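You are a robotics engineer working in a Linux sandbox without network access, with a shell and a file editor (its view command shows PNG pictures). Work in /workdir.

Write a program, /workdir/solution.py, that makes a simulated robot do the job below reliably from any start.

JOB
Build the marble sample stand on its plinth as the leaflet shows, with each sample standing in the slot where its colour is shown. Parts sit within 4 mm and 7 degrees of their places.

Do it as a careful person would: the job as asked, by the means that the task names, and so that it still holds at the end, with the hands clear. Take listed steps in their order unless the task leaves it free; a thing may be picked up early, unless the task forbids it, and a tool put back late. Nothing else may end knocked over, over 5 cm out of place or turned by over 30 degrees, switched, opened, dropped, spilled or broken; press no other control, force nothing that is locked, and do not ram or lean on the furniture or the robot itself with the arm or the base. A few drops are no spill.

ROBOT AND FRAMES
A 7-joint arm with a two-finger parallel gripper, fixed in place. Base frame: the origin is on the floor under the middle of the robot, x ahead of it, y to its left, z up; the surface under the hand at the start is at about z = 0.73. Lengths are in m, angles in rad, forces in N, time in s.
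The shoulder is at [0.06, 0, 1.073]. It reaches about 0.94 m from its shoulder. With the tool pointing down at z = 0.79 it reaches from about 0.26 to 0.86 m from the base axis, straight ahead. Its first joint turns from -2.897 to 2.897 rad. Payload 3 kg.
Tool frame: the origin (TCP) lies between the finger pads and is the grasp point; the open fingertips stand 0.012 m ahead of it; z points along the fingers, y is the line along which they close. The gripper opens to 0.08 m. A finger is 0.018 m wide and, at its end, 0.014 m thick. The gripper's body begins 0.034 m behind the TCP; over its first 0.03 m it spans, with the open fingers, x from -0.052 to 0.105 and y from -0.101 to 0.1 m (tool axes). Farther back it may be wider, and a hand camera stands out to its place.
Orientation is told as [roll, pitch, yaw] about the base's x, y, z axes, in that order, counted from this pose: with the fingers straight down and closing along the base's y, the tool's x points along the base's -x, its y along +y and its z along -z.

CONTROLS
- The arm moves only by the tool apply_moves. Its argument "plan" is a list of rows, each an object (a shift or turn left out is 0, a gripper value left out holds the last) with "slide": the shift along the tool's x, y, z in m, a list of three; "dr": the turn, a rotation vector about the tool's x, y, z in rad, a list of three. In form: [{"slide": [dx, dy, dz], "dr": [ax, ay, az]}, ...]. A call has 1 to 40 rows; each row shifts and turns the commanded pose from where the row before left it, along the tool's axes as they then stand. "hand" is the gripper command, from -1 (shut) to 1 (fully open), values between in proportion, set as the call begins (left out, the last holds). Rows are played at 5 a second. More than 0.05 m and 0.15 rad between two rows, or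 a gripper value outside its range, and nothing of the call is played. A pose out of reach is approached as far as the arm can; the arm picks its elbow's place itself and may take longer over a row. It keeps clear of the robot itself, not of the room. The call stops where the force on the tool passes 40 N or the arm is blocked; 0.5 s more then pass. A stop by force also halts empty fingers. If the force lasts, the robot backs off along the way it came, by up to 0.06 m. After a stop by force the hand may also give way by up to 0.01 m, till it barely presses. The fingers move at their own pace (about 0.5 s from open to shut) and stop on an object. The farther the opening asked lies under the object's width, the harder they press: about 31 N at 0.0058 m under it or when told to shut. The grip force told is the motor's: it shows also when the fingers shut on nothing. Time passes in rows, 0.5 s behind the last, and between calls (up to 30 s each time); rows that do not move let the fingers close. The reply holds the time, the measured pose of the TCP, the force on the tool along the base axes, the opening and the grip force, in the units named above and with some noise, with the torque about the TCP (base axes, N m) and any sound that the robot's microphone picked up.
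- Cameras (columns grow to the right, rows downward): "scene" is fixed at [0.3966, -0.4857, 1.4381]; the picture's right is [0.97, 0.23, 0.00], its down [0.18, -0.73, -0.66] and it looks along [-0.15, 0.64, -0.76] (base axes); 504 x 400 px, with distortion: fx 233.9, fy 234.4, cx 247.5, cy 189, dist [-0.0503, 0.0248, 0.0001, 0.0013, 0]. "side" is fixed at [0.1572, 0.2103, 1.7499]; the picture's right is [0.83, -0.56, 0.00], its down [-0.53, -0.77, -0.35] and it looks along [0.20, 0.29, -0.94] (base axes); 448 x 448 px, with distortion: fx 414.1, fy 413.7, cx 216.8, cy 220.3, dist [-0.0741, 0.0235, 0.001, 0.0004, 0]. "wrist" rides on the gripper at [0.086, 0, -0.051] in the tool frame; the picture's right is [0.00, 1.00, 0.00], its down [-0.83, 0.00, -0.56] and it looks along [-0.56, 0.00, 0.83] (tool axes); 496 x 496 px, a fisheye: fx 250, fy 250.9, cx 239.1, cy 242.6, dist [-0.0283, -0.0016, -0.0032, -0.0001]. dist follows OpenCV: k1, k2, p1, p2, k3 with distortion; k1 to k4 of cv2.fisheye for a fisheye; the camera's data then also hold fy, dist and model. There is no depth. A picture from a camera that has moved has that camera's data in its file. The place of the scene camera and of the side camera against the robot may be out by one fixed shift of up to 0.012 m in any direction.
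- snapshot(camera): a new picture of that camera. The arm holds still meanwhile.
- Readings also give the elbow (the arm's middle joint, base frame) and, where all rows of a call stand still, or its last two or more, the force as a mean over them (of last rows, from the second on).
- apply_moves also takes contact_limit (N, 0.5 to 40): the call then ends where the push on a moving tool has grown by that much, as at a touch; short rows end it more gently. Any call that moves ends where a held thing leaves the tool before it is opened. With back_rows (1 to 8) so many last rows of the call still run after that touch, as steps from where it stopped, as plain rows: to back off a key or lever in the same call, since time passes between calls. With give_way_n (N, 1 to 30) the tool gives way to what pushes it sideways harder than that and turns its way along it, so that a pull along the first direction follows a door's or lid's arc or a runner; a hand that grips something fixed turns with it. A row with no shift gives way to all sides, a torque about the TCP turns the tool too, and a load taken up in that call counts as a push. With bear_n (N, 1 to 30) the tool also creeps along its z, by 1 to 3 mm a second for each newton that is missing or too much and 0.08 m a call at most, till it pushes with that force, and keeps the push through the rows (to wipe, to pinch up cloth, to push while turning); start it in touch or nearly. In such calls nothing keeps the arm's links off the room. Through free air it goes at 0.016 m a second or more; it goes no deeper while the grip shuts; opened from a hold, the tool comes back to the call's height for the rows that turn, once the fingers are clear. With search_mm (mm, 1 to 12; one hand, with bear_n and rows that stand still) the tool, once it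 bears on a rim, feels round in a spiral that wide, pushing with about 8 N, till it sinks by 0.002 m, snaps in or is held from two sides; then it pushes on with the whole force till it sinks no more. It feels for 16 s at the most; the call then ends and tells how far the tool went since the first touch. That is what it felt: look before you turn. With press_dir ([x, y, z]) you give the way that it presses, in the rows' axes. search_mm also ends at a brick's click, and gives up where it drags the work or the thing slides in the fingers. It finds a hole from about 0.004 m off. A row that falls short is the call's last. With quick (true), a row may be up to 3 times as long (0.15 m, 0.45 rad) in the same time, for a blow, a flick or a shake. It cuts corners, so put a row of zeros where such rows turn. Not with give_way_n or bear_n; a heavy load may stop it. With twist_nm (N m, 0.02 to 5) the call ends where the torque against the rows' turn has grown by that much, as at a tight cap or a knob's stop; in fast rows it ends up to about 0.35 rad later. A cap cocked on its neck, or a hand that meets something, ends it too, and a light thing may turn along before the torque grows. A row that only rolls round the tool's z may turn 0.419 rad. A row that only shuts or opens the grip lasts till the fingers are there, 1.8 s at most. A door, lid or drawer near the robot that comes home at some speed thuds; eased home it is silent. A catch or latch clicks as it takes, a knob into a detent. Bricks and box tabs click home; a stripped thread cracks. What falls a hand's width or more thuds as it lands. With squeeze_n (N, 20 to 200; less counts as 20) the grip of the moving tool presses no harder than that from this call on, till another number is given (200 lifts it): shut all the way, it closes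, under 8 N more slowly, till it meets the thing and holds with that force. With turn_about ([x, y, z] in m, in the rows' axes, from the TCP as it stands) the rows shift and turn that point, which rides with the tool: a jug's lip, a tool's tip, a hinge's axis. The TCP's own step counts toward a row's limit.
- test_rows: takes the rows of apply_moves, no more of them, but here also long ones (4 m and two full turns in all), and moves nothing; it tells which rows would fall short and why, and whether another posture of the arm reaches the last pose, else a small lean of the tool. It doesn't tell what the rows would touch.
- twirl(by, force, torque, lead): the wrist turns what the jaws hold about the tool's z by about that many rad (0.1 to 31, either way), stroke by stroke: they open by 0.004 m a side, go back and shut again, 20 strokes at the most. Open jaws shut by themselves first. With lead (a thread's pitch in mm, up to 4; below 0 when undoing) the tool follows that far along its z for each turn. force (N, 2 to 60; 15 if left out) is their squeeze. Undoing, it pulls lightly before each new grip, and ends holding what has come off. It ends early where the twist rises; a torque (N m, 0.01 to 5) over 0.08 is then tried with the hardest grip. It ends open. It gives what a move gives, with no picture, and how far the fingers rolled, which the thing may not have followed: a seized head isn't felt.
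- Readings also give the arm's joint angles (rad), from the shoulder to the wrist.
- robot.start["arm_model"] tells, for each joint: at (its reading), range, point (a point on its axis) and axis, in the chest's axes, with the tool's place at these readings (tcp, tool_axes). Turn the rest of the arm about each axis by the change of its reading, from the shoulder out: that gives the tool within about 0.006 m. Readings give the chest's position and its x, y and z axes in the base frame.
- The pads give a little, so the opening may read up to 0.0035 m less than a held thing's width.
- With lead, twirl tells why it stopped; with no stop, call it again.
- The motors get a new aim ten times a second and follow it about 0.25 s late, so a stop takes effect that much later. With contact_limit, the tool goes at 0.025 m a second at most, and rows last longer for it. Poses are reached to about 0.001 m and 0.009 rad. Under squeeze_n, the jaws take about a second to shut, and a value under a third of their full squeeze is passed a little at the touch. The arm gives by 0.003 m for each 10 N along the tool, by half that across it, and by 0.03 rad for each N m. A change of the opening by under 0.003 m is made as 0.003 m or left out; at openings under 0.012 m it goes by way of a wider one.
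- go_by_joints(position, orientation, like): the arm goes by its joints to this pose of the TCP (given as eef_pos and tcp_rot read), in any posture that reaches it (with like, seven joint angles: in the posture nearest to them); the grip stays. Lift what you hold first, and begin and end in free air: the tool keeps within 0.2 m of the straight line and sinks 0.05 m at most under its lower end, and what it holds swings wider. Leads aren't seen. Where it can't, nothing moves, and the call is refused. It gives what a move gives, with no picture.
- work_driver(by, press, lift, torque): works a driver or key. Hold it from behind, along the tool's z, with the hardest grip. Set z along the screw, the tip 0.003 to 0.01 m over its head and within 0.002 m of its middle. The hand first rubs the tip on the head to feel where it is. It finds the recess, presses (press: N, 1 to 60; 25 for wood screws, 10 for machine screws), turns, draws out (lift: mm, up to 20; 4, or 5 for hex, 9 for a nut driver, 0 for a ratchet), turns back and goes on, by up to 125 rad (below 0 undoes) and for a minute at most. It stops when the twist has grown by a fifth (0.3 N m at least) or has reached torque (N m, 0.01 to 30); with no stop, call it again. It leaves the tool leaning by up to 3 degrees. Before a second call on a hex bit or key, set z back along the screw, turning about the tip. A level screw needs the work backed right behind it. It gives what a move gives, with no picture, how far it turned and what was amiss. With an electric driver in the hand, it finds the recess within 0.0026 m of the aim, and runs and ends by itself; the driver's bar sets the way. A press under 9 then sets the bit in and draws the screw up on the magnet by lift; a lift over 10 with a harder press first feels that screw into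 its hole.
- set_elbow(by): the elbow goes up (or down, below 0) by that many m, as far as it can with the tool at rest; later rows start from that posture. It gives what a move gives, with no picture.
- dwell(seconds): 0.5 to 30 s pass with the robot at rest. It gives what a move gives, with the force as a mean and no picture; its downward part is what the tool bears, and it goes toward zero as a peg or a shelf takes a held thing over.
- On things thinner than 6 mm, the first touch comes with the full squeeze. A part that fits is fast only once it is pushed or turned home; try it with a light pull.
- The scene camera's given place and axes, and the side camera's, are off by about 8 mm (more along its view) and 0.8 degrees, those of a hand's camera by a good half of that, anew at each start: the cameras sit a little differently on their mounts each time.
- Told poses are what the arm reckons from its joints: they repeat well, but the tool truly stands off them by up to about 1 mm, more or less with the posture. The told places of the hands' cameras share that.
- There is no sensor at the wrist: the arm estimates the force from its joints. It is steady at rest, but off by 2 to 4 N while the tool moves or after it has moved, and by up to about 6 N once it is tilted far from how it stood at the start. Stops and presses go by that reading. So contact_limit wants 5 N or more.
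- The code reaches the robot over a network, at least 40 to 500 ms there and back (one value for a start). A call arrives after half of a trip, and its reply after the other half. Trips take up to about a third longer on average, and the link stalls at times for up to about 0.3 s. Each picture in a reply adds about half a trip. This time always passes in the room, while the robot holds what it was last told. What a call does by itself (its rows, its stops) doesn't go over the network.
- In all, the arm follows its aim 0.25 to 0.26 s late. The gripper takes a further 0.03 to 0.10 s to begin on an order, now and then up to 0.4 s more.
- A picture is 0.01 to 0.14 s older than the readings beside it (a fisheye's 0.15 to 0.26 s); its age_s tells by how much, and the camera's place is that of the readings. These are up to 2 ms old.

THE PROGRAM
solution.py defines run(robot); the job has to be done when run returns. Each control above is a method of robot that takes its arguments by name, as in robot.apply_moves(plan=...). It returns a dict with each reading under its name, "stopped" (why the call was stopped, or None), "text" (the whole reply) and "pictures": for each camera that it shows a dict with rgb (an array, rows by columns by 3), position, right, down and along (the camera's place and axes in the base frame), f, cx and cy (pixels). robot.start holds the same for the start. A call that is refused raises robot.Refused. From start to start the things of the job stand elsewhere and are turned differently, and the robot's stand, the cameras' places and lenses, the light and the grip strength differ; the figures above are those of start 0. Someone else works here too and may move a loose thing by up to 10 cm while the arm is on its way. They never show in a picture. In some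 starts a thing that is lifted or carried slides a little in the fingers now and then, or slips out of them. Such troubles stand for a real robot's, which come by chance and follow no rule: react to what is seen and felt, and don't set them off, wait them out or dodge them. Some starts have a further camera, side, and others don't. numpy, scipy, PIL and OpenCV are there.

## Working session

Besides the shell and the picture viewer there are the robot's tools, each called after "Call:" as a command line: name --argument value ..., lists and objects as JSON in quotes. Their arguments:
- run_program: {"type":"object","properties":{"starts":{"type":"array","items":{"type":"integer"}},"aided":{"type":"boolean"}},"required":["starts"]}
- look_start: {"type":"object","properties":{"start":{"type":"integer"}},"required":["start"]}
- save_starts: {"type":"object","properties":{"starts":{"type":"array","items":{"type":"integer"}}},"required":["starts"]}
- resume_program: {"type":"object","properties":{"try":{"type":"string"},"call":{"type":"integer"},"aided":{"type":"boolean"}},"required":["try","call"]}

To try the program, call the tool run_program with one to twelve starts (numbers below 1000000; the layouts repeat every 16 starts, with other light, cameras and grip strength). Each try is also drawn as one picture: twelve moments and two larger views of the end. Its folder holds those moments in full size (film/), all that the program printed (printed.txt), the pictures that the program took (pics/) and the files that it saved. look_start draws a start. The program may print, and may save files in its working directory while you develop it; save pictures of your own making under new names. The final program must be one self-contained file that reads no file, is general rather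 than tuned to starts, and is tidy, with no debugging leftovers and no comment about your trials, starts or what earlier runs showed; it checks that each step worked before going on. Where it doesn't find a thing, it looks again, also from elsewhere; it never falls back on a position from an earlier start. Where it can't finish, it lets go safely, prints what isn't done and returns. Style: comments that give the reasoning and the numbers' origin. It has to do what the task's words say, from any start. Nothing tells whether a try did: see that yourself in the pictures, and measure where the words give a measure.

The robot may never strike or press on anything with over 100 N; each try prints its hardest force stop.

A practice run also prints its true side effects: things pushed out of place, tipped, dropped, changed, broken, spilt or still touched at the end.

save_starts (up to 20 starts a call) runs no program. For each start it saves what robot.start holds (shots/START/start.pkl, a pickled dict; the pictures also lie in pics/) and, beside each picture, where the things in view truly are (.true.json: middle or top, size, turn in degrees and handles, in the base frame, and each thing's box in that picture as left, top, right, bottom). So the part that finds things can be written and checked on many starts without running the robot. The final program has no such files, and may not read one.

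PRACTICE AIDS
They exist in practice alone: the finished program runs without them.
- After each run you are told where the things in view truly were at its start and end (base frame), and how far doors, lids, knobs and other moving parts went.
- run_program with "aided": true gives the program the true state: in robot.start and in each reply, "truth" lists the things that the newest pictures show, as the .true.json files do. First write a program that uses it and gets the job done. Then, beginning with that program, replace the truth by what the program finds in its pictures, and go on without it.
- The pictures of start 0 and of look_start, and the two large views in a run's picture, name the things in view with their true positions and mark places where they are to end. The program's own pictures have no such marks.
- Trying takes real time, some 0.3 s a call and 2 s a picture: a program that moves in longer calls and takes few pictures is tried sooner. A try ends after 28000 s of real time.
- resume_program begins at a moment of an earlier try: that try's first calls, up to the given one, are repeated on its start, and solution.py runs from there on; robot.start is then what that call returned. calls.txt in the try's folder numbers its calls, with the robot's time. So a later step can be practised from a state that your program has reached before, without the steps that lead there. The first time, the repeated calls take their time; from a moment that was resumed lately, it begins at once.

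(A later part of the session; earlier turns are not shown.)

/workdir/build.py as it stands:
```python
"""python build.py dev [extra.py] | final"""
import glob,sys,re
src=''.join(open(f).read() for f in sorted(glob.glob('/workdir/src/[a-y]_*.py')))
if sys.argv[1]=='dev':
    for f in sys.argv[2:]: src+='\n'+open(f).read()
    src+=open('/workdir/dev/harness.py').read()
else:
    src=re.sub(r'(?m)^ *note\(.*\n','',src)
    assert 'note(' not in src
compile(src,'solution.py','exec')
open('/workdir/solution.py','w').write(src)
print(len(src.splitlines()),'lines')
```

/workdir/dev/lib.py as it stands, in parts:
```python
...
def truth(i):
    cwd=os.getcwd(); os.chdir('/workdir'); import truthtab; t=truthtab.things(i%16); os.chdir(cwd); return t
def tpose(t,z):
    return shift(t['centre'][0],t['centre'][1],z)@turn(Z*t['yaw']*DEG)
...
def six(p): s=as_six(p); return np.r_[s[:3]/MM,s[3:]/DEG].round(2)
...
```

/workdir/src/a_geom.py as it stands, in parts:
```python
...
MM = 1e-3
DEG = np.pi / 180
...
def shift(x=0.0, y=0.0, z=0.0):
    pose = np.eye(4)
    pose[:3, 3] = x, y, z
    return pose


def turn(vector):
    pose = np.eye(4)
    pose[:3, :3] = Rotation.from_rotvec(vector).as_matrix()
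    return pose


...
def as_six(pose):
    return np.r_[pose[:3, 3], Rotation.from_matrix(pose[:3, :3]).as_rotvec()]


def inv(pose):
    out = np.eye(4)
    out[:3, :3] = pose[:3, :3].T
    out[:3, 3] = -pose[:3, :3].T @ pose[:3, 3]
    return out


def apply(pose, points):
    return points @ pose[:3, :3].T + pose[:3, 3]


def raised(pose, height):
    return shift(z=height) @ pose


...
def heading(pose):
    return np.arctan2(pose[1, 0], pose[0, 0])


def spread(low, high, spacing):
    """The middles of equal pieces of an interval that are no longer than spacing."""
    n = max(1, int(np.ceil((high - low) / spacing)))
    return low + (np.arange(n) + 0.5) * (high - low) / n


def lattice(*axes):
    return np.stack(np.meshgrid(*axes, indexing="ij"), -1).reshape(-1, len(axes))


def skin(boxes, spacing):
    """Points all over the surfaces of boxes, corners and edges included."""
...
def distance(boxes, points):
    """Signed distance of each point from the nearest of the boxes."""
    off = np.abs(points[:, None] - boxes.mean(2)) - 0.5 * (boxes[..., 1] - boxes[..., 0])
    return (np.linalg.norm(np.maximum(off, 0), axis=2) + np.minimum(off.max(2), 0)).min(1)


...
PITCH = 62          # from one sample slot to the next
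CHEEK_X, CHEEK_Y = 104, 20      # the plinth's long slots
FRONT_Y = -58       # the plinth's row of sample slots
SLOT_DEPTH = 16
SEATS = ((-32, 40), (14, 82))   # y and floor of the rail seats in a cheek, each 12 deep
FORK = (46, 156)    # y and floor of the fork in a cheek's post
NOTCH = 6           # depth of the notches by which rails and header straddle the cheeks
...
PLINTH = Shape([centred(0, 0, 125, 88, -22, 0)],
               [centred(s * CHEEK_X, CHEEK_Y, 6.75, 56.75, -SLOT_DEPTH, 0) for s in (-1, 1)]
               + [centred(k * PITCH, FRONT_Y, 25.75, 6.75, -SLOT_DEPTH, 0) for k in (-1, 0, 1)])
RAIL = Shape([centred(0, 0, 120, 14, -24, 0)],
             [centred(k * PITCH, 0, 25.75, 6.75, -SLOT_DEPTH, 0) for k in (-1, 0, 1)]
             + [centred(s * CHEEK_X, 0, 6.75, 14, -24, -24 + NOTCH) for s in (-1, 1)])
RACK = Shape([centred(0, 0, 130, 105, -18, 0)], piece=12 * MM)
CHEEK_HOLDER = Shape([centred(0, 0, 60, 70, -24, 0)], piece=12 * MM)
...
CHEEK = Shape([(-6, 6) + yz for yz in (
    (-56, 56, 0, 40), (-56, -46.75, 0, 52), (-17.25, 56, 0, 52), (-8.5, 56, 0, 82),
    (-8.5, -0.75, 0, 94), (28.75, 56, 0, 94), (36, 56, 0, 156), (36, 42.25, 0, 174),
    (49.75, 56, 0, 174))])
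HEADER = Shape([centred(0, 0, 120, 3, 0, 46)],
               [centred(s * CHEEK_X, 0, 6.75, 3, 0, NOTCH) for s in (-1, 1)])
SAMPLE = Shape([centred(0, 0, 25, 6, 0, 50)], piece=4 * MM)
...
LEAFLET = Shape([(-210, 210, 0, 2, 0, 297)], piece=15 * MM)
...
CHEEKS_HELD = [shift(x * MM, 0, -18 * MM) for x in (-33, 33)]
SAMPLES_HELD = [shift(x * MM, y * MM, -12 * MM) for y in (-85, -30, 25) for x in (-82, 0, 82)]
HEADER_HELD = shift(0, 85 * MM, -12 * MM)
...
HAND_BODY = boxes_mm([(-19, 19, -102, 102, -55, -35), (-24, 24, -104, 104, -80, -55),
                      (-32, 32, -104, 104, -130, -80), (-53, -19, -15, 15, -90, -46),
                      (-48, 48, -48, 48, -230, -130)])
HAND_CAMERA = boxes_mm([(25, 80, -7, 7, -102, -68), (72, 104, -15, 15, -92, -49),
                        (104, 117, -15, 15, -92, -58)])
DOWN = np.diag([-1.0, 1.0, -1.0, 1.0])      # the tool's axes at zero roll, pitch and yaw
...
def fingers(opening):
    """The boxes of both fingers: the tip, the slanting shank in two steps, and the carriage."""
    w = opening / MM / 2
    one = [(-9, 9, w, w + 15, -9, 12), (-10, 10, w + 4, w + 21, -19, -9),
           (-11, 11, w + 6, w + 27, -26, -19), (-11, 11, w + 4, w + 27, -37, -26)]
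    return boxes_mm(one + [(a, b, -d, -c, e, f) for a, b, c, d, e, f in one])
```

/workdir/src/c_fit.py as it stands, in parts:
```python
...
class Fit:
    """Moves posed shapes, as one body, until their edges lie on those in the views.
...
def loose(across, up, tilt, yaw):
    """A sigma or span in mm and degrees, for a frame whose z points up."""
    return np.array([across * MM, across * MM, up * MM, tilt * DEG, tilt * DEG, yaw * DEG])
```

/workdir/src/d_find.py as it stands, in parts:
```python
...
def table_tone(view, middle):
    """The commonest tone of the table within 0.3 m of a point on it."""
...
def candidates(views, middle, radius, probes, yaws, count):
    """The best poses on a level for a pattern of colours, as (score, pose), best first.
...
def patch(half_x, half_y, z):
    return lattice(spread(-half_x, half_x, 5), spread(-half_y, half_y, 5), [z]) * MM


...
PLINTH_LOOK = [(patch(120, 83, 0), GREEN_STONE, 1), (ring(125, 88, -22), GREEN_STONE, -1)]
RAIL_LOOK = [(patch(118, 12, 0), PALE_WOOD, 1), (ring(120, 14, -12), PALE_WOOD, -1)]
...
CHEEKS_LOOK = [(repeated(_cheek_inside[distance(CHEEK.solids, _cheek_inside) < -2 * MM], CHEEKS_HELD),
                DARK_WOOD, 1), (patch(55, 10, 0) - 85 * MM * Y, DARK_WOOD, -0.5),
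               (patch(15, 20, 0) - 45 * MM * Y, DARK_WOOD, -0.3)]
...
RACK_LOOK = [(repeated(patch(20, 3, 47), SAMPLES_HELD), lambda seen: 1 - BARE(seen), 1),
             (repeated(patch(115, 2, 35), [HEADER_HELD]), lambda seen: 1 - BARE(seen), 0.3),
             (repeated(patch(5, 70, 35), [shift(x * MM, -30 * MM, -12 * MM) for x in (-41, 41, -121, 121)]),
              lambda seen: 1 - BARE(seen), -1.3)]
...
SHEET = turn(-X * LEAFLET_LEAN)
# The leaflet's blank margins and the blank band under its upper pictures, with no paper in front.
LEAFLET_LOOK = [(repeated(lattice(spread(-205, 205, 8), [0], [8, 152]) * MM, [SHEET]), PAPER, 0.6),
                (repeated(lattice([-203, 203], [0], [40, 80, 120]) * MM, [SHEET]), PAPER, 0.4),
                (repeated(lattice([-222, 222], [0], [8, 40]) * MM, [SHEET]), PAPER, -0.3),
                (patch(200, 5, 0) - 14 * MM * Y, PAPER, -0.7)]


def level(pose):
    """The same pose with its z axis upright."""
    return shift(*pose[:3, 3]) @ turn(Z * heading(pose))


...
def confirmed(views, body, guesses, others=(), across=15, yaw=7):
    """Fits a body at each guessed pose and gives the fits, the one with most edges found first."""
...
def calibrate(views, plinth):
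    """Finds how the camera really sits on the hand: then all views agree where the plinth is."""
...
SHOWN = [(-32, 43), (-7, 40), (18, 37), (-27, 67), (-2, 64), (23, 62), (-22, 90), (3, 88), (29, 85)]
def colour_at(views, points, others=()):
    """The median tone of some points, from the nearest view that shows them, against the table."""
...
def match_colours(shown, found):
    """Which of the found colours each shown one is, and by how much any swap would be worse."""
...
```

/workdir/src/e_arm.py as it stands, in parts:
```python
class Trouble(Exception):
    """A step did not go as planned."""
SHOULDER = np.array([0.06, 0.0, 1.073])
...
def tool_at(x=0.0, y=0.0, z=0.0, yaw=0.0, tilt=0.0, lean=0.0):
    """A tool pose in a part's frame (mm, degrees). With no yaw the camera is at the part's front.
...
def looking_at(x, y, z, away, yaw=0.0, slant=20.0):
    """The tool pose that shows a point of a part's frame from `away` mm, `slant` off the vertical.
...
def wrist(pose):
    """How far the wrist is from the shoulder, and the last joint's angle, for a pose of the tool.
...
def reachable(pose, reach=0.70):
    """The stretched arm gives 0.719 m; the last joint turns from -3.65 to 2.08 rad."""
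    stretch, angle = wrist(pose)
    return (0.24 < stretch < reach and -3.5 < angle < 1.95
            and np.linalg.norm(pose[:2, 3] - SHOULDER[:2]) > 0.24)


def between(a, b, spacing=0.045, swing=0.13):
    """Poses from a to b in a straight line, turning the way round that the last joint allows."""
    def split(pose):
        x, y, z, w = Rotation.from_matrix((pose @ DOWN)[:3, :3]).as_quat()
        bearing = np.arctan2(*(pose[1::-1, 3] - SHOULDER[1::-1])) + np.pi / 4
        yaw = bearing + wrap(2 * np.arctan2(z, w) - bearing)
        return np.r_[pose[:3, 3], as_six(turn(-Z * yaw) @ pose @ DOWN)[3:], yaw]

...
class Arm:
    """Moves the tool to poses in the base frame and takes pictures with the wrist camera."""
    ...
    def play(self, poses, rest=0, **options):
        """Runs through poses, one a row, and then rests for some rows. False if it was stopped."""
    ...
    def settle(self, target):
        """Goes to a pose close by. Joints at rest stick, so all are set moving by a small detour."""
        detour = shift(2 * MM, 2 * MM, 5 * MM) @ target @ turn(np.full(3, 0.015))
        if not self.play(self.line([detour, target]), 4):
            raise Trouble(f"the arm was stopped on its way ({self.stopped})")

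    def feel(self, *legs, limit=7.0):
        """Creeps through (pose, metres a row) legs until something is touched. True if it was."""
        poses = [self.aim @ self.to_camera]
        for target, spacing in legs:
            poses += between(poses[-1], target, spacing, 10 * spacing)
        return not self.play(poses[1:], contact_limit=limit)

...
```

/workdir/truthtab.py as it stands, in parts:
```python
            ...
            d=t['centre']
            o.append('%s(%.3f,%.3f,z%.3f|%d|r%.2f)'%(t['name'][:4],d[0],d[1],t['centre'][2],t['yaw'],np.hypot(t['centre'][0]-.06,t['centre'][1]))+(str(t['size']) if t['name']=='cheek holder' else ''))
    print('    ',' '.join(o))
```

```bash
cd /workdir; cat > src/f_plan.py <<'E'


class Part:
    """A thing on the table. A part of the stand also knows what it sits in, and where."""

    def __init__(self, name, shape, pose, holder=None):
        self.name, self.shape, self.pose, self.holder = name, shape, pose, holder
        self.seats, self.built = [], False

    def goal(self):
        """Its place in the stand: in one seat, or level across two."""
        places = [host.pose @ seat for host, seat in self.seats]
        if len(places) == 1:
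            return places[0]
        left, right = (place[:3, 3] for place in places)
        across = right - left
        return (shift(*(left + right) / 2) @ turn(Z * np.arctan2(across[1], across[0]))
                @ turn(-Y * np.arcsin(across[2] / np.linalg.norm(across))))


def posed(parts):
    return [(part.shape, part.pose) for part in parts]


BODY_SKIN = skin(np.r_[HAND_BODY, HAND_CAMERA], 6 * MM)


def gap(points, things, table):
    """The least distance of points from things and from the table; 0.03 m is as good as any more."""
    least = min(0.03, points[:, 2].min() - table)
    for shape, pose in things:
        local = apply(inv(pose), points)
        local = local[(np.abs(local - shape.bounds.mean(1)) < np.ptp(shape.bounds, axis=1) / 2 + least).all(1)]
        if len(local):
            least = min(least, distance(shape.solids, local).min())
    return least


class Grip:
    """One way to hold a part.

    tool: the tool's pose in the part's frame.  width: the part's thickness between the pads.
    rock: how the part is tipped in its holder's play as it is taken.
    short: how far over the floor of its seat it is let go.  cost: lower is better.
    """

    def __init__(self, tool, width, cost, rock=0.0, short=0.0, spare=6.0):
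        self.tool, self.width, self.cost = tool, width * MM, cost
        self.short, self.opening = short * MM, (width + 2 * spare) * MM
        self.rock = shift(z=6 * MM) @ turn(X * rock * DEG) @ shift(z=-6 * MM)


def cheek_grips():
    # By its faces at the upper step, close to its centre of mass, tilted to pass in front of the post.
    return [Grip(tool_at(0, y, z, tilt=tilt), 12, abs(tilt - 30) / 10 + abs(y - 2) / 10 + (z - 70) / 10)
            for tilt in (25, 30, 35, 40, 45) for y in (2, -4) for z in (70, 76)]


def rail_grips():
    # Across its width, with the fingertips 4 mm off the table.
    return [Grip(tool_at(x, 0, -8 + abs(tilt) / 10, yaw, tilt), 28,
                 abs(x) / 20 + abs(tilt) / 8 + (6 - spare) / 2, spare=spare)
            for x in (0, -15, 15, -31, 31, -50, 50, -70, 70) for yaw in (-90, 90)
            for tilt in (0, 12, -12, 24, -24) for spare in (6, 3)]


def header_grips():
    # By its faces. Held nearer to the camera's end, that end shows in the picture. It can be
    # tipped by up to 7 degrees in the rack, which keeps the hand off what stands behind it.
    return [Grip(tool_at(side * x, 0, z, side * 90, tilt), 6,
                 abs(x - 45) / 25 + abs(tilt) / 15 + rock / 3 + (z - 36) / 6, rock, spare=6)
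            for side in (1, -1) for x in (45, 65, 80, 25) for z in (36, 42)
            for tilt in (0, 15, 30, -15, -30) for rock in (0, 3, 6)]


def sample_grips():
    # By its narrow sides. A finger doesn't fit between two samples in the stand, so the last of a
    # row is held by its top 9 mm and let go in the slot, just before the fingers meet its neighbours.
    grips = []
    for tilt in (0, 10, 20, 25, 30, 35, 40):
        lowest = 12 * np.cos(tilt * DEG) + 9 * np.sin(tilt * DEG)
        ahead = 12 * np.sin(tilt * DEG) - 9 * np.cos(tilt * DEG) if tilt else 0
        for depth, short in ((20, 0), (15, 0), (9, 10.5)):
            grips.append(Grip(tool_at(0, -np.clip(ahead, -3, 3) * (depth < 10), 50 + lowest - depth, 0, tilt),
                              50, abs(tilt - 10) / 15 + (20 - depth) / 5 + short, short=short, spare=5))
    return grips


GRIPS = {CHEEK: cheek_grips(), RAIL: rail_grips(), HEADER: header_grips(), SAMPLE: sample_grips()}
# How far each part sinks from the first touch of its seat to the floor.
SINK = {CHEEK: SLOT_DEPTH * MM, SAMPLE: SLOT_DEPTH * MM, RAIL: (12 + NOTCH) * MM,
        HEADER: (174 - FORK[1] + NOTCH) * MM}
# The corners that must pass the rims of the seat.
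CORNERS = {CHEEK: lattice([-6, 6], [-56, 56], [0]) * MM, SAMPLE: lattice([-25, 25], [-6, 6], [0]) * MM,
           RAIL: lattice([-CHEEK_X, CHEEK_X], [0], [-24]) * MM,
           HEADER: lattice([-CHEEK_X, CHEEK_X], [0], [0]) * MM}
E
cat > src/g_job.py <<'E'


class Job:
    def __init__(self, robot):
        self.arm = Arm(robot)
        self.robot = robot
        self.table = 0.73
        self.things, self.parts = [], []
        self.held, self.grip, self.in_hand = None, None, None

    # ---- moving clear of things

    def standing(self, *but):
        return posed(t for t in self.things if t is not self.held and t not in but)

    def room(self, tool, opening, things, load=None):
        """How near the hand, and what it holds, comes to things. Fingers may come 3 mm nearer."""
        body = BODY_SKIN if load is None else np.r_[BODY_SKIN, load]
        return min(gap(apply(tool, body), things, self.table),
                   gap(apply(tool, skin(fingers(opening), 5 * MM)), things, self.table) + 3 * MM)

    def route(self, target, opening):
        """Up, across and down to target, as low as things allow; None if there is no such way."""
        start, things = self.arm.pose, self.standing()
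        load = apply(self.in_hand, self.held.shape.skin) if self.held else None
        ends = [min(self.room(end, opening, things, load) - MM, 4 * MM) for end in (start, target)]

        def free(a, b, need):
            return all(reachable(pose, 0.712) and self.room(pose, opening, things, load) > need
                       for pose in between(a, b, 0.02, 0.1))

        if self.room(start, opening, things, load) > 15 * MM and free(start, target, 15 * MM):
            return [target]
        top = max(start[2, 3], target[2, 3])
        for up, back in sorted(lattice(np.arange(0, 0.25, 0.03), [0, 0.04, 0.08, 0.14]).tolist(), key=sum):
            via = []
            for end in (start, target):
                inward = np.r_[SHOULDER[:2] - end[:2, 3], 0]
                via.append(shift(*inward / np.linalg.norm(inward) * back) @ raised(end, top + up - end[2, 3]))
            if (free(via[0], via[0], 15 * MM) and free(via[0], via[1], 15 * MM)
                    and free(start, via[0], ends[0]) and free(via[1], target, ends[1])):
                return via + [target]
        return None

    def travel(self, target, opening=None):
        """Goes to target, and sets the fingers on the way if an opening is given."""
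        way = self.route(target, self.arm.width if opening is None else opening)
        if way is None:
            raise Trouble("there is no free way for the hand")
        if opening is not None and abs(opening - self.arm.width) > 2 * MM:
            if len(way) > 1:
                self.arm.go(way.pop(0), rest=0)
            self.arm.open(opening)
        self.arm.go(*way, rest=3)

    def look(self, picture=None):
        view = self.arm.look(picture)
        ahead = view.camera[:3, 3] + 0.2 * view.camera[:3, 2]
        view.table = table_tone(view, np.r_[ahead[:2], self.table])
        return view

    # ---- finding the kit

    def find_plinth(self):
        view = self.look(self.robot.start["pictures"]["wrist"])
        middle = np.r_[self.arm.pose[:2, 3], self.table + 22 * MM]
        guesses = candidates([view], middle, 0.6, PLINTH_LOOK, np.arange(0, 180, 6) * DEG, 1)
        fits = [Fit([view], [(PLINTH, pose)], pose, loose(20, 8, 0.01, 5), span=loose(20, 0, 0, 6))
                for _, guess in guesses for pose in (guess, guess @ turn(Z * np.pi))]
        best = max(fits, key=lambda fit: fit.support)
        return raised(level(best.pose), middle[2] - best.pose[2, 3])

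    def survey(self):
        plinth = self.find_plinth()
        views = []
        for spot in ((0, 0, 0, 440, 0, 28), (-280, 30, 0, 440, 10, 28), (280, -40, 0, 440, -20, 28),
                     (0, 0, 0, 300, -75, 15), (0, 0, 0, 280, -30, 40), (0, -60, 0, 260, 0, 8),
                     (0, 0, 0, 280, 30, 40), (0, 0, 0, 300, 75, 15)):
            self.arm.go(plinth @ looking_at(*spot), rest=3)
            views.append(self.look())
        self.arm.mount_error, plinth = calibrate(views, plinth)
        for view in views:
            view.camera = view.told @ self.arm.mount_error
        self.table = plinth[2, 3] - 22 * MM
        self.plinth = Part("plinth", PLINTH, plinth)
        self.plinth.built = True
        views = views[:3]

        def best(look, body, height, yaws):
            middle = np.r_[plinth[:2, 3], self.table + height * MM]
            return confirmed(views, body, candidates(views, middle, 0.65, look, yaws * DEG + heading(plinth), 5))

        facing = np.arange(-60, 61, 4)
        rack = Part("rack", RACK, best(RACK_LOOK, FULL_RACK, 18, facing)[0].pose)
        holder = Part("cheek holder", CHEEK_HOLDER, best(CHEEKS_LOOK, FULL_HOLDER, 24, facing)[0].pose)
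        leaflet = Part("leaflet", LEAFLET, best(LEAFLET_LOOK, [(LEAFLET, SHEET)], 3, facing)[0].pose @ SHEET)
        rails = []
        for fit in best(RAIL_LOOK, [(RAIL, np.eye(4))], 24, np.arange(0, 180, 4)):
            if len(rails) < 2 and gap(apply(fit.pose, RAIL.skin), posed(rails), 0) > -2 * MM:
                rails.append(Part("rail", RAIL, fit.pose))
        cheeks = [Part(f"{side} cheek", CHEEK, holder.pose @ inner, holder)
                  for side, inner in zip(("left", "right"), CHEEKS_HELD)]
        header = Part("header", HEADER, rack.pose @ HEADER_HELD, rack)
        samples = [Part("sample", SAMPLE, rack.pose @ inner, rack) for inner in SAMPLES_HELD]
        self.things = [self.plinth, rack, holder, leaflet, header] + cheeks + rails + samples

        shown = [colour_at(views, apply(leaflet.pose, (lattice(spread(-6, 6, 2), [0], spread(-5, 5, 2)) + (x, 0, z)) * MM))
                 for x, z in SHOWN]
        found = [colour_at(views, apply(sample.pose, patch(21, 3, 50))) for sample in samples]
        order, margin = match_colours(shown, found)
        note("colours", order, margin)
        for cheek, side in zip(cheeks, (-1, 1)):
            cheek.seats = [(self.plinth, shift(side * CHEEK_X * MM, CHEEK_Y * MM, -SLOT_DEPTH * MM))]
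        for rail, name, (y, floor) in zip(rails, ("front rail", "back rail"), SEATS):
            rail.name = name
            rail.seats = [(cheek, shift(0, y * MM, (floor - NOTCH + 24) * MM)) for cheek in cheeks]
        header.seats = [(cheek, shift(0, FORK[0] * MM, (FORK[1] - NOTCH) * MM)) for cheek in cheeks]
        self.parts = cheeks + rails + [header]
        for row, (name, host, y) in enumerate((("front", self.plinth, FRONT_Y), ("middle", rails[0], 0),
                                               ("back", rails[1], 0))):
            for column, side in ((0, "left"), (2, "right"), (1, "centre")):
                sample = samples[order[3 * row + column]]
                sample.name = f"{side} sample of the {name} row"
                sample.seats = [(host, shift((column - 1) * PITCH * MM, y * MM, -SLOT_DEPTH * MM))]
                self.parts.append(sample)

    # ---- taking a part

    def choose_grip(self, part):
        """The best grip that has room and reach both where the part is and where it goes."""
        things = self.standing(part)
        goal = part.goal()
        options = []
        for grip in GRIPS[part.shape]:
            # A rail is the same either way round.
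            for flip in ([np.eye(4), turn(Z * np.pi)] if part.shape is RAIL else [np.eye(4)]):
                take = part.pose @ flip @ grip.rock @ grip.tool
                leave = raised(goal, grip.short) @ grip.tool
                poses = (take, raised(take, 0.04), leave, raised(leave, 0.04))
                if all(reachable(pose, 0.708) for pose in poses):
                    stretch = max(wrist(pose)[0] for pose in poses)
                    twist = max(abs(wrist(pose)[1] + np.pi / 4) for pose in poses)
                    options.append((grip.cost + max(stretch - 0.67, 0) / 0.01 + max(twist - 2.2, 0) * 2,
                                    grip, flip, take, leave))
        for cost, grip, flip, take, leave in sorted(options, key=lambda option: option[0]):
            own = [(part.shape, part.pose @ flip @ grip.rock)]
            if (all(self.room(raised(take, up), grip.opening, things + own) > 4 * MM for up in (0, 0.015, 0.04))
                    and all(self.room(raised(leave, up), grip.width + 6 * MM, things) > 4 * MM for up in (0, 0.015, 0.04))):
                part.pose = part.pose @ flip
                note("grip", part.name, cost, six(grip.tool @ DOWN), six(grip.rock)[3], grip.short * 1000, np.array(wrist(take)), np.array(wrist(leave)))
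                return grip
        raise Trouble(f"no grip on the {part.name} has room")

    def refit(self, view, part, sigma, span=None):
        fit = Fit([view], posed([part]), part.pose, sigma, self.standing(part), span)
        note("refit", part.name, six(inv(part.pose) @ fit.pose), fit.support, round(fit.count))
        return fit

    def take(self, part):
        grip = self.choose_grip(part)
        self.travel(raised(part.pose @ grip.rock @ grip.tool, 0.04), grip.opening)
        view = self.look()
        fit = self.refit(view, part, loose(3, 1, 0.2, 2), loose(3, 0, 0, 2))
        if fit.support < 0.35:
            raise Trouble(f"the {part.name} is not where it was")
        part.pose = fit.pose
        tool = part.pose @ grip.rock @ grip.tool
        if self.arm.feel((raised(tool, 0.035), 0.002), (tool, 0.005), limit=9):
            raise Trouble(f"the hand met something on its way to the {part.name}")
        self.arm.settle(tool) if False else self.arm.play([tool], 2)
        note("at grip", six(inv(tool) @ self.arm.pose))
        self.in_hand = between_pads(inv(self.arm.pose) @ part.pose @ grip.rock, grip)
        self.arm.open(0)
        note("closed", self.arm.width * 1000, self.arm.force, six(inv(tool) @ self.arm.pose))
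        if not -4 * MM < self.arm.width - grip.width < 1.5 * MM:
            raise Trouble(f"the fingers did not close on the {part.name}")
        self.held, self.grip = part, grip
        out = (part.pose @ grip.rock)[:3, 2]
        if self.arm.feel((shift(*0.022 * out) @ tool, 0.003), limit=20):
            raise Trouble(f"the {part.name} sticks")
        self.arm.go(raised(tool, 0.045 if part.shape is not SAMPLE else 0.055), rest=1)
        self.check_hold(self.look())

    def check_hold(self, view):
        part = self.held
        pose = view.hand @ self.in_hand
        frame = view.hand
        sigma = np.array([1.5 * MM, 0.4 * MM, 1.0 * MM, 0.3 * DEG, 1 * DEG, 0.3 * DEG])
        fit = Fit([view], [(part.shape, pose)], frame, sigma, self.standing(), span=[2 * MM, 0, 2 * MM, 0, 2 * DEG, 0])
        note("hold", self.arm.width * 1000, fit.six / loose(1, 1, 1, 1), np.sqrt(np.diag(fit.cover)) / loose(1, 1, 1, 1), fit.support, round(fit.count))
        return inv(view.hand) @ fit.move @ pose

    # ---- putting a part in

    def follow_stand(self, view):
        """Refits all that is built as one body. This also takes out the arm's own error here."""
        built = [thing for thing in self.things if thing.built]
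        others = self.standing(*built)
        if self.held:
            others.append((self.held.shape, view.hand @ self.in_hand))
        fit = Fit([view], posed(built), self.plinth.pose, loose(2, 1.5, 0.4, 0.5), others)
        note("stand", fit.six / loose(1, 1, 1, 1), np.sqrt(np.diag(fit.cover)) / loose(1, 1, 1, 1), fit.support, round(fit.count))
        for thing in built:
            thing.pose = fit.move @ thing.pose

    def put_in(self):
        part, grip = self.held, self.grip
        sink = SINK[part.shape]
        self.travel(raised(part.goal(), sink + 12 * MM) @ inv(self.in_hand))
        view = self.look()
        self.follow_stand(view)
        self.in_hand = self.check_hold(view)
        for attempt in range(4):
            for _ in range(6):
                self.arm.settle(raised(part.goal(), sink + 3 * MM) @ inv(self.in_hand))
                view = self.look()
                self.follow_stand(view)
                self.check_hold(view)
                off = apply(inv(part.goal()) @ view.hand @ self.in_hand, CORNERS[part.shape]) - CORNERS[part.shape]
                note("off", off.mean(0) * 1000, np.abs(off[:, :2]).max(0) * 1000)
                if np.abs(off[:, :2]).max() < 0.35 * MM:
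                    break
            here = self.arm.aim @ self.arm.to_camera
            height = off[:, 2].mean()
            floor = raised(here, grip.short - height - (2 * MM if not grip.short else 0))
            touched = self.arm.feel((raised(here, sink - height - 3 * MM), 1 * MM), (floor, 1.2 * MM))
            left = (inv(part.goal()) @ self.arm.pose @ self.in_hand)[2, 3]
            note("down", touched, left * 1000, self.arm.force, self.arm.stopped, six(inv(part.goal()) @ self.arm.pose @ self.in_hand))
            if left < grip.short + 2.5 * MM:
                break
            self.look()
            self.arm.go(raised(self.arm.pose, sink + 3 * MM - left), spacing=0.005)
        else:
            raise Trouble(f"the {part.name} does not go in")
        self.arm.open(grip.width + 6 * MM)
        self.held = None
        part.pose = part.goal()
        self.arm.go(raised(self.arm.pose, 0.045), spacing=0.015)
        view = self.look()
        self.follow_stand(view)
        fit = self.refit(view, part, loose(0.8, 2, 0.5, 0.7))
        part.pose, part.built = fit.pose, True


def between_pads(pose, grip):
    """A part's pose in the tool frame once the pads have squared it up and centred it."""
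    x, _, z, _, about_y, _ = as_six(pose @ grip.tool)
    return shift(x, 0, z) @ turn(Y * about_y) @ inv(grip.tool)


def run(robot):
    job = Job(robot)
    job.survey()
    for part in job.parts:
        job.take(part)
        job.put_in()
    job.travel(job.plinth.pose @ looking_at(0, 0, 60, 330, 0, 45), 0.08)
    job.look()
E
python - <<'E'
import re
p='/workdir/src/d_find.py';s=open(p).read()
s=s.replace('''def level(pose):''','''FULL_RACK = [(RACK, np.eye(4)), (HEADER, HEADER_HELD)] + [(SAMPLE, pose) for pose in SAMPLES_HELD]
FULL_HOLDER = [(CHEEK_HOLDER, np.eye(4))] + [(CHEEK, pose) for pose in CHEEKS_HELD]


def level(pose):''').replace('''PAPER, -0.7)]


FULL''','''PAPER, -0.7)]
FULL''')
open(p,'w').write(s)
E
cat > dev/plan_test.py <<'E'
# plans all grips and routes on the 16 layouts from the truth, with no robot
exec(open('/workdir/dev/lib.py').read())
import time
LEAF={3:(.442,.784,-47),0:(.366,.822,-35),15:(.364,.868,-44),8:(.573,.706,-53),9:(.781,.279,-87.6)}
PL={1:(.648,-.1,-90),3:(.529,.458,-45),7:(.4875,.4935,-45),13:(.648,-.1,-90),14:(.529,.458,-45)}
class FakeArm:
    width=.08
    def go(s,*t,**k): s.pose=t[-1]; s.way.append(len(t))
    def open(s,w): s.width=w
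def world(i):
    T=truth(i);g=lambda n:[t for t in T if t['name']==n]
    j=Job.__new__(Job);j.table=.73;j.held=None;j.arm=FakeArm();j.arm.way=[]
    P=tpose(g('stand plinth')[0],.752) if g('stand plinth') else shift(*PL[i][:2],.752)@turn(Z*PL[i][2]*DEG)
    j.plinth=Part('plinth',PLINTH,P);j.plinth.built=True
    header=Part('header',HEADER,tpose(g('header sign')[0],.736));rack=Part('rack',RACK,header.pose@inv(HEADER_HELD))
    cs=sorted(g('stepped cheek'),key=lambda t:-t['centre'][1]);cheeks=[Part('cheek',CHEEK,tpose(t,.736)) for t in cs]
    holder=Part('holder',CHEEK_HOLDER,cheeks[0].pose@inv(CHEEKS_HELD[0]))
    rails=[Part('rail',RAIL,tpose(t,.754)) for t in g('slotted rail')]
    S=[Part(c,SAMPLE,tpose(g(c+' marble sample')[0],.736)) for c in 'black green yellow red blue white brown grey pink'.split()]
    j.things=[j.plinth,rack,holder,header]+cheeks+rails+S
    if i in LEAF: j.things.append(Part('leaf',LEAFLET,shift(*LEAF[i][:2],.733)@turn(Z*LEAF[i][2]*DEG)@SHEET))
    for cheek, side in zip(cheeks, (-1, 1)): cheek.seats = [(j.plinth, shift(side * CHEEK_X * MM, CHEEK_Y * MM, -SLOT_DEPTH * MM))]
    for rail,(y, floor) in zip(rails, SEATS): rail.seats = [(cheek, shift(0, y * MM, (floor - NOTCH + 24) * MM)) for cheek in cheeks]
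    header.seats = [(cheek, shift(0, FORK[0] * MM, (FORK[1] - NOTCH) * MM)) for cheek in cheeks]
    for k,s in enumerate(S):
        host,y=((j.plinth,FRONT_Y),(rails[0],0),(rails[1],0))[k//3];s.seats=[(host,shift((-1,1,0)[k%3]*PITCH*MM,y*MM,-SLOT_DEPTH*MM))]
    j.parts=cheeks+rails+[header]+S;j.arm.pose=P@looking_at(0,0,0,300,75,15)
    return j
if __name__=='__main__':
  note=lambda *a:None
  for i in map(int,sys.argv[1:]):
    j=world(i);out=[];t=time.time()
    for p in j.parts:
        try:
            g=j.choose_grip(p);tool=p.pose@g.rock@g.tool
            out.append('%s(%s t%d r%d %.3f)'%(p.name[:4],','.join('%d'%round(x*1000) for x in g.tool[:3,3]),round(np.degrees(np.arcsin(g.tool[2,0]))*-1),round(six(g.rock)[3]),wrist(tool)[0]))
            j.travel(raised(tool,.04),g.opening);j.held=p;j.in_hand=inv(g.tool);j.arm.pose=raised(tool,.055 if p.shape is SAMPLE else .045);j.arm.width=g.width
            j.travel(raised(p.goal(),SINK[p.shape]+.012)@g.tool)
        except Trouble as e: out.append('!!'+str(e))
        j.held=None;p.pose=p.goal();j.arm.pose=raised(p.pose@g.tool,.045);j.arm.width=g.width+.006
    print(i,round(time.time()-t),' '.join(out))
E
python dev/plan_test.py 3 15 8 9 0 10 5
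```

```text
3 7 chee(0,2,70 t30 r0 0.652) chee(0,2,70 t30 r0 0.664) rail(0,0,-8 t0 r0 0.411) rail(0,0,-8 t0 r0 0.609) head(45,0,36 t0 r6 0.700) blac(0,0,43 t10 r0 0.605) gree(0,0,44 t20 r0 0.669) !!no grip on the yellow has room red(0,0,43 t10 r0 0.653) blue(0,0,43 t10 r0 0.557) whit(0,3,54 t10 r0 0.523) brow(0,0,45 t30 r0 0.530) grey(0,0,45 t30 r0 0.606) pink(0,3,54 t10 r0 0.602)Traceback (most recent call last):
  File "/workdir/dev/plan_test.py", line 32, in <module>
    j=world(i);out=[];t=time.time()
  File "/workdir/dev/plan_test.py", line 13, in world
    P=tpose(g('stand plinth')[0],.752) if g('stand plinth') else shift(*PL[i][:2],.752)@turn(Z*PL[i][2]*DEG)
                                                                        ~~^^^
KeyError: 15
```

```bash
cd /workdir; sed -i 's/^PL={1:/PL={15:(.423,.564,-45),1:/' dev/plan_test.py; cat > /tmp/t6.py <<'E'
__name__='x'
exec(open('/workdir/dev/plan_test.py').read())
j=world(3)
for p in j.parts[:7]: p.pose=p.goal()
p=j.parts[7];th=j.standing(p)
for g in GRIPS[SAMPLE]:
    if g.short:
        take=p.pose@g.tool;leave=raised(p.goal(),g.short)@g.tool
        print(six(g.tool@DOWN),wrist(take),j.room(take,g.opening,th+posed([p])),j.room(leave,.056,th))
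E
python /tmp/t6.py | sed 's/np.float64//g'
```

```text
[ 0.  0. 53.  0.  0. 90.] ((0.6515802650176814), (0.3339615982657085)) -0.009302013973881085 0.0044999999999999875
[ 0.    3.   54.38  7.85 -7.85 89.75] ((0.6235600295772482), (0.36120241206896253)) -0.009147414714641866 0.0044999999999999875
[  0.     3.    55.35  15.69 -15.69  89.  ] ((0.5979350724935012), (0.4069008737307529)) -0.009125199974398174 0.0044999999999998765
[  0.     3.    55.68  19.61 -19.61  88.44] ((0.5875012701519043), (0.4389009122002765)) -0.009239796793416993 0.0044999999999998765
[  0.     1.79  55.89  23.51 -23.51  87.75] ((0.5777431599353995), (0.4803032575011841)) -0.009275270662511492 0.0044999999999999875
[  0.     0.49  55.99  27.41 -27.41  86.94] ((0.5697708386225109), (0.5332835661521145)) -0.009052233877019478 0.0044999999999998765
[  0.    -0.82  55.98  31.3  -31.3   85.99] ((0.5636996357113531), (0.6018553950877639)) -0.00851799944596453 0.0044999999999999875
```

```bash
cd /workdir; python dev/plan_test.py 0 1 2 4 5 6 7 8 9 10 11 12 13 14 15 | sed 's/(0,0,43 t10 r0 [0-9.]*)//g; s/(0,3,54 t10 r0 [0-9.]*)//g; s/rail(0,0,-8 t0 r0 [0-9.]*)//g; s/chee(0,2,70 t30 r0 [0-9.]*)//g; s/(0,0,45 t30 r0 [0-9.]*)//g'; python build.py dev
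```

```text
0 8     head(45,0,36 t15 r3 0.672) blac gree(0,3,56 t25 r0 0.706) yell red blue whit brow grey pink
1 8     head(45,0,36 t0 r0 0.498) blac gree yell red blue whit brow grey pink
2 7     head(45,0,36 t0 r0 0.637) blac gree !!no grip on the yellow has room red blue whit brow grey pink
4 8     head(45,0,36 t0 r0 0.635) blac gree yell red blue whit brow grey pink
5 8    rail(-15,0,-8 t0 r0 0.256) !!there is no free way for the hand head(45,0,36 t0 r0 0.550) blac gree yell red blue whit brow grey pink
6 7    rail(0,0,-7 t12 r0 0.661) head(45,0,36 t15 r3 0.675) blac gree(0,0,44 t20 r0 0.656) yell red blue whit brow grey pink
7 7     head(45,0,36 t0 r0 0.643) blac gree yell red blue whit brow grey pink
8 7 chee(0,2,70 t35 r0 0.670) chee(0,2,70 t40 r0 0.685)   head(45,0,36 t-15 r0 0.678) blac gree yell red blue whit brow grey pink
9 8     head(45,0,36 t0 r0 0.627) blac gree yell red blue whit brow grey pink
10 7 chee(0,2,70 t35 r0 0.673) chee(0,2,70 t40 r0 0.687)   head(45,0,36 t0 r0 0.585) blac gree yell red blue whit brow grey pink
11 7     head(45,0,36 t0 r0 0.617) blac gree yell red blue whit brow grey pink
12 7     head(45,0,36 t0 r6 0.690) blac gree(0,0,44 t20 r0 0.668) yell(0,3,55 t20 r0 0.588) red blue whit brow grey pink
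13 8     head(25,0,36 t0 r0 0.582) blac gree yell red blue whit brow grey pink
14 7  chee(0,2,70 t40 r0 0.672)   head(45,0,36 t0 r0 0.610) blac gree yell red blue whit brow grey pink
15 7     !!no grip on the header has room blac gree(0,0,44 t20 r0 0.705) !!no grip on the yellow has room red(0,0,44 t20 r0 0.665) blue whit brow grey pink
1103 lines
```

Call:
run_program --starts '[9]' --aided true

```text
start 9: the program ran to its end; ended at 190 s after 86 calls; force stops 0; side effects: none; picture: runs/008_start9/film.png
truly, at the start (base frame, m): stepped cheek middle [0.809, -0.176, 0.823], turned -91.0 degrees; stepped cheek middle [0.808, -0.242, 0.823], turned -91.0 degrees; slotted rail middle [0.386, -0.285, 0.742], turned -44.0 degrees; slotted rail middle [0.625, -0.274, 0.742], turned -98.0 degrees; header sign middle [0.704, 0.331, 0.759], turned -85.0 degrees; black marble sample middle [0.59, 0.321, 0.761], turned -85.0 degrees; yellow marble sample middle [0.652, 0.244, 0.761], turned -85.0 degrees; green marble sample middle [0.637, 0.407, 0.761], turned -85.0 degrees; red marble sample middle [0.645, 0.326, 0.761], turned -85.0 degrees; white marble sample middle [0.543, 0.234, 0.761], turned -85.0 degrees; blue marble sample middle [0.535, 0.316, 0.761], turned -85.0 degrees; brown marble sample middle [0.597, 0.239, 0.761], turned -85.0 degrees; pink marble sample middle [0.528, 0.397, 0.761], turned -85.0 degrees; grey marble sample middle [0.582, 0.402, 0.761], turned -85.0 degrees; stand plinth middle [0.648, 0.0, 0.741], turned -90.0 degrees; sample holder middle [0.62, 0.323, 0.739], turned -85.0 degrees
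truly, at the end (base frame, m): stepped cheek middle [0.667, 0.104, 0.823], turned -90.0 degrees; stepped cheek middle [0.668, -0.104, 0.823], turned -90.0 degrees; slotted rail middle [0.338, -0.352, 0.742], turned -48.0 degrees; slotted rail middle [0.636, -0.001, 0.782], turned 90.0 degrees; header sign middle [0.704, 0.331, 0.759], turned -85.0 degrees; black marble sample middle [0.59, 0.321, 0.761], turned -85.0 degrees; yellow marble sample middle [0.652, 0.244, 0.761], turned -85.0 degrees; green marble sample middle [0.637, 0.407, 0.761], turned -85.0 degrees; red marble sample middle [0.645, 0.326, 0.761], turned -85.0 degrees; white marble sample middle [0.543, 0.234, 0.761], turned -85.0 degrees; blue marble sample middle [0.535, 0.316, 0.761], turned -85.0 degrees; brown marble sample middle [0.597, 0.239, 0.761], turned -85.0 degrees; pink marble sample middle [0.528, 0.397, 0.761], turned -85.0 degrees; grey marble sample middle [0.582, 0.402, 0.761], turned -85.0 degrees; black coupler middle [0.586, -0.577, 0.738], turned 0.0 degrees; stand plinth middle [0.648, 0.0, 0.741], turned -90.0 degrees
Traceback (most recent call last):
  File "solution.py", line 1097, in run
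    _run(_spy)
    ~~~~^^^^^^
  File "solution.py", line 1065, in run
    job.take(part)
    ~~~~~~~~^^^^^^
  File "solution.py", line 975, in take
    raise Trouble(f"the {part.name} is not where it was")
<run_path>.Trouble: the back rail is not where it was
```

```bash
cd /workdir; cat runs/008_start9/notes.txt | cut -c1-260; wc -l src/*.py
```

```text
[16] calib 8 [2.2, 5.73, 4.02, -0.19, 0.1, 0.0] [648.05, 1.39, 752.42] 0.69
[16] colours [4, 8, 6, 7, 2, 1, 5, 0, 3] 0.14
[16] grip left cheek 0.0 [0.0, 2.0, 70.0, 23.51, -23.51, 87.75] 0.0 0.0 [0.61, -0.31] [0.46, 0.26]
[20] refit left cheek [0.05, 1.56, -0.02, 0.01, -0.07, -0.17] 0.72 77
[22] at grip [-0.02, -0.03, -0.91, 0.11, -0.39, 0.13]
[23] closed 11.8 [-0.4, -1.0, -0.8] [0.03, -0.13, -0.82, 0.11, -0.39, 0.13]
[26] hold 11.8 [-0.11, 1.18, -0.62, 0.24, 0.23, -0.01] [0.44, 0.06, 0.24, 0.1, 0.11, 0.06] 0.8 50
[28] stand [0.1, 0.21, 0.28, 0.13, -0.05, -0.09] [0.08, 0.17, 0.25, 0.16, 0.09, 0.09] 0.85 69
[28] hold 11.8 [-0.53, 1.14, -0.38, 0.23, 0.18, 0.03] [0.42, 0.06, 0.25, 0.1, 0.11, 0.06] 0.79 50
[30] stand [-0.17, 0.0, -0.05, 0.05, 0.09, 0.02] [0.09, 0.16, 0.19, 0.12, 0.08, 0.09] 0.85 67
[30] hold 11.8 [0.3, 0.0, -0.14, -0.03, 0.04, 0.02] [0.47, 0.06, 0.27, 0.11, 0.13, 0.06] 0.72 50
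[30] off [-0.46, 0.11, 18.3] [0.67, 0.14]
[32] stand [0.03, 0.19, -0.06, -0.09, -0.08, 0.02] [0.09, 0.16, 0.19, 0.13, 0.09, 0.09] 0.83 66
[32] hold 11.8 [-0.7, 0.0, -1.02, -0.05, 0.05, -0.01] [0.49, 0.07, 0.3, 0.13, 0.14, 0.07] 0.69 50
[32] off [-0.1, 0.08, 19.17] [0.18, 0.1]
[33] down False -0.53 [1.5, 0.5, 3.1] None [0.26, -0.04, -0.53, -0.17, 0.0, -0.13]
[36] stand [-0.1, -0.21, 0.1, 0.09, 0.08, -0.0] [0.1, 0.15, 0.3, 0.18, 0.09, 0.09] 0.87 78
[36] refit left cheek [-0.03, 0.43, -0.88, 0.07, 0.04, 0.12] 0.79 79
[36] grip right cheek 0.0 [0.0, 2.0, 70.0, 23.51, -23.51, 87.75] 0.0 0.0 [0.62, -0.42] [0.46, -0.26]
[40] refit right cheek [-0.31, 1.24, -0.17, 0.04, 0.04, -0.18] 0.76 77
[42] at grip [0.18, 0.04, -0.35, 0.31, 0.05, 0.1]
[43] closed 11.8 [-1.3, 0.2, -1.4] [0.16, -0.16, -0.57, 0.2, 0.39, 0.2]
[46] hold 11.8 [-0.5, 1.24, -1.4, 0.11, -0.98, -0.06] [0.42, 0.06, 0.26, 0.11, 0.13, 0.06] 0.79 52
[48] stand [-0.26, -0.45, 0.29, 0.01, -0.0, 0.3] [0.11, 0.15, 0.34, 0.17, 0.13, 0.07] 0.85 71
[48] hold 11.8 [-0.53, 1.22, -1.27, -0.01, -0.83, -0.09] [0.43, 0.06, 0.26, 0.12, 0.14, 0.06] 0.78 52
[50] stand [-0.24, -0.14, 0.17, -0.13, -0.04, -0.03] [0.08, 0.13, 0.26, 0.13, 0.13, 0.06] 0.83 69
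[50] hold 11.8 [0.46, 0.04, -0.03, -0.07, 0.11, -0.09] [0.55, 0.06, 0.26, 0.12, 0.14, 0.06] 0.75 50
[50] off [-0.07, -0.2, 19.07] [0.09, 0.21]
[51] down True 0.36 [0.1, -0.1, 0.7] stopped in row 20: the force on the tool changed by as much as was asked; the commanded pose now lies on the row's line, as far along as the tool got [-0.07, 0.59, 0.36, 0.39, -0.03, -0.02]
[54] stand [0.25, 0.15, 0.19, 0.15, -0.02, -0.08] [0.11, 0.15, 0.36, 0.18, 0.12, 0.06] 0.79 89
[54] refit right cheek [0.44, 1.06, -0.5, 0.03, -0.09, -0.19] 0.83 81
[54] grip front rail 0.0 [0.0, 0.0, -8.0, 0.0, 0.0, 180.0] 0.0 0.0 [0.55, 1.25] [0.49, -1.57]
[58] refit front rail [-0.92, -0.24, 0.4, -0.04, -0.06, -0.11] 0.86 134
[60] at grip [-0.31, 0.38, 0.2, -0.3, -0.02, 0.05]
[61] closed 28.0 [-0.1, -0.1, -1.2] [-0.41, 0.39, 0.29, 0.22, 0.1, 0.06]
[64] hold 28.0 [-0.17, 0.1, 1.6, 0.32, 0.47, 0.04] [1.24, 0.06, 0.36, 0.23, 0.19, 0.06] 0.47 94
[66] stand [0.11, -0.51, -0.46, 0.15, 0.07, -0.11] [0.13, 0.1, 0.09, 0.1, 0.08, 0.05] 0.8 128
[66] hold 28.0 [-0.23, 0.21, 2.46, 0.24, 0.19, -0.03] [0.41, 0.04, 0.18, 0.18, 0.15, 0.05] 0.47 96
[68] stand [-0.06, 0.05, -0.26, -0.06, -0.0, 0.07] [0.14, 0.1, 0.09, 0.1, 0.08, 0.05] 0.78 124
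[68] hold 28.0 [-0.36, 0.01, 0.09, 0.04, -0.04, -0.02] [0.48, 0.04, 0.17, 0.18, 0.15, 0.05] 0.48 97
[68] off [-0.24, 0.31, 21.16] [0.25, 0.56]
[70] stand [-0.01, -0.22, -0.04, 0.02, 0.02, 0.01] [0.15, 0.1, 0.09, 0.1, 0.08, 0.05] 0.77 124
[70] hold 28.0 [0.15, 0.02, 0.01, 0.03, -0.08, -0.02] [0.38, 0.04, 0.17, 0.18, 0.15, 0.05] 0.48 96
[70] off [-0.25, 0.19, 20.95] [0.26, 0.58]
[72] stand [0.05, 0.19, 0.15, -0.03, -0.02, -0.05] [0.14, 0.1, 0.09, 0.1, 0.08, 0.05] 0.78 124
[72] hold 28.0 [-0.7, 0.01, -0.12, 0.11, -0.03, -0.0] [1.12, 0.05, 0.22, 0.2, 0.16, 0.05] 0.48 95
[72] off [0.33, -0.07, 21.15] [0.34, 0.7]
[74] stand [-0.12, -0.03, -0.06, -0.07, 0.05, 0.01] [0.14, 0.1, 0.09, 0.1, 0.08, 0.05] 0.77 124
[74] hold 28.0 [-0.84, -0.02, -0.33, 0.2, 0.04, 0.02] [1.24, 0.05, 0.27, 0.21, 0.17, 0.05] 0.48 94
[74] off [-0.3, 0.21, 20.99] [0.31, 0.36]
[76] stand [0.43, -0.04, -0.08, 0.03, -0.04, 0.03] [0.13, 0.1, 0.09, 0.09, 0.08, 0.05] 0.78 123
[76] hold 28.0 [0.08, 0.01, 0.02, 0.03, -0.08, -0.0] [0.38, 0.04, 0.17, 0.18, 0.15, 0.05] 0.48 96
[76] off [-0.58, -0.11, 20.61] [0.59, 0.25]
[78] stand [-0.62, 0.01, 0.4, 0.04, 0.02, -0.03] [0.12, 0.09, 0.09, 0.09, 0.08, 0.05] 0.76 126
[78] hold 28.0 [0.03, 0.01, 0.04, 0.0, -0.07, 0.01] [0.4, 0.05, 0.17, 0.19, 0.15, 0.05] 0.48 96
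[78] off [-0.08, 0.36, 21.35] [0.09, 0.81]
[79] down False -1.45 [-1.9, -0.7, -1.5] None [0.25, 0.1, -1.45, -0.1, 0.06, 0.19]
[82] stand [0.48, 0.06, -0.1, 0.23, 0.11, 0.01] [0.07, 0.06, 0.09, 0.06, 0.07, 0.04] 0.71 200
[82] refit front rail [0.88, -0.58, 0.69, 0.01, 0.15, 0.16] 0.89 136
[82] grip back rail 0.0 [0.0, 0.0, -8.0, 0.0, 0.0, 180.0] 0.0 0.0 [0.38, 0.05] [0.53, -1.57]
[86] refit back rail [-1.19, -1.11, 0.17, -0.0, 0.0, 0.94] 0.01 135
[86] Traceback (most recent call last):
  File "solution.py", line 1097, in run
    _run(_spy)
    ~~~~^^^^^^
  File "solution.py", line 1065, in run
    job.take(part)
    ~~~~~~~~^^^^^^
  File "solution.py", line 975, in take
    raise Trouble(f"the {part.name} is not where it was")
<run_path>.Trouble: the back rail is not where it was

[86] cpu 15.27
  191 src/a_geom.py
   53 src/b_view.py
  145 src/c_fit.py
  184 src/d_find.py
  141 src/e_arm.py
   96 src/f_plan.py
  258 src/g_job.py
 1068 total
```

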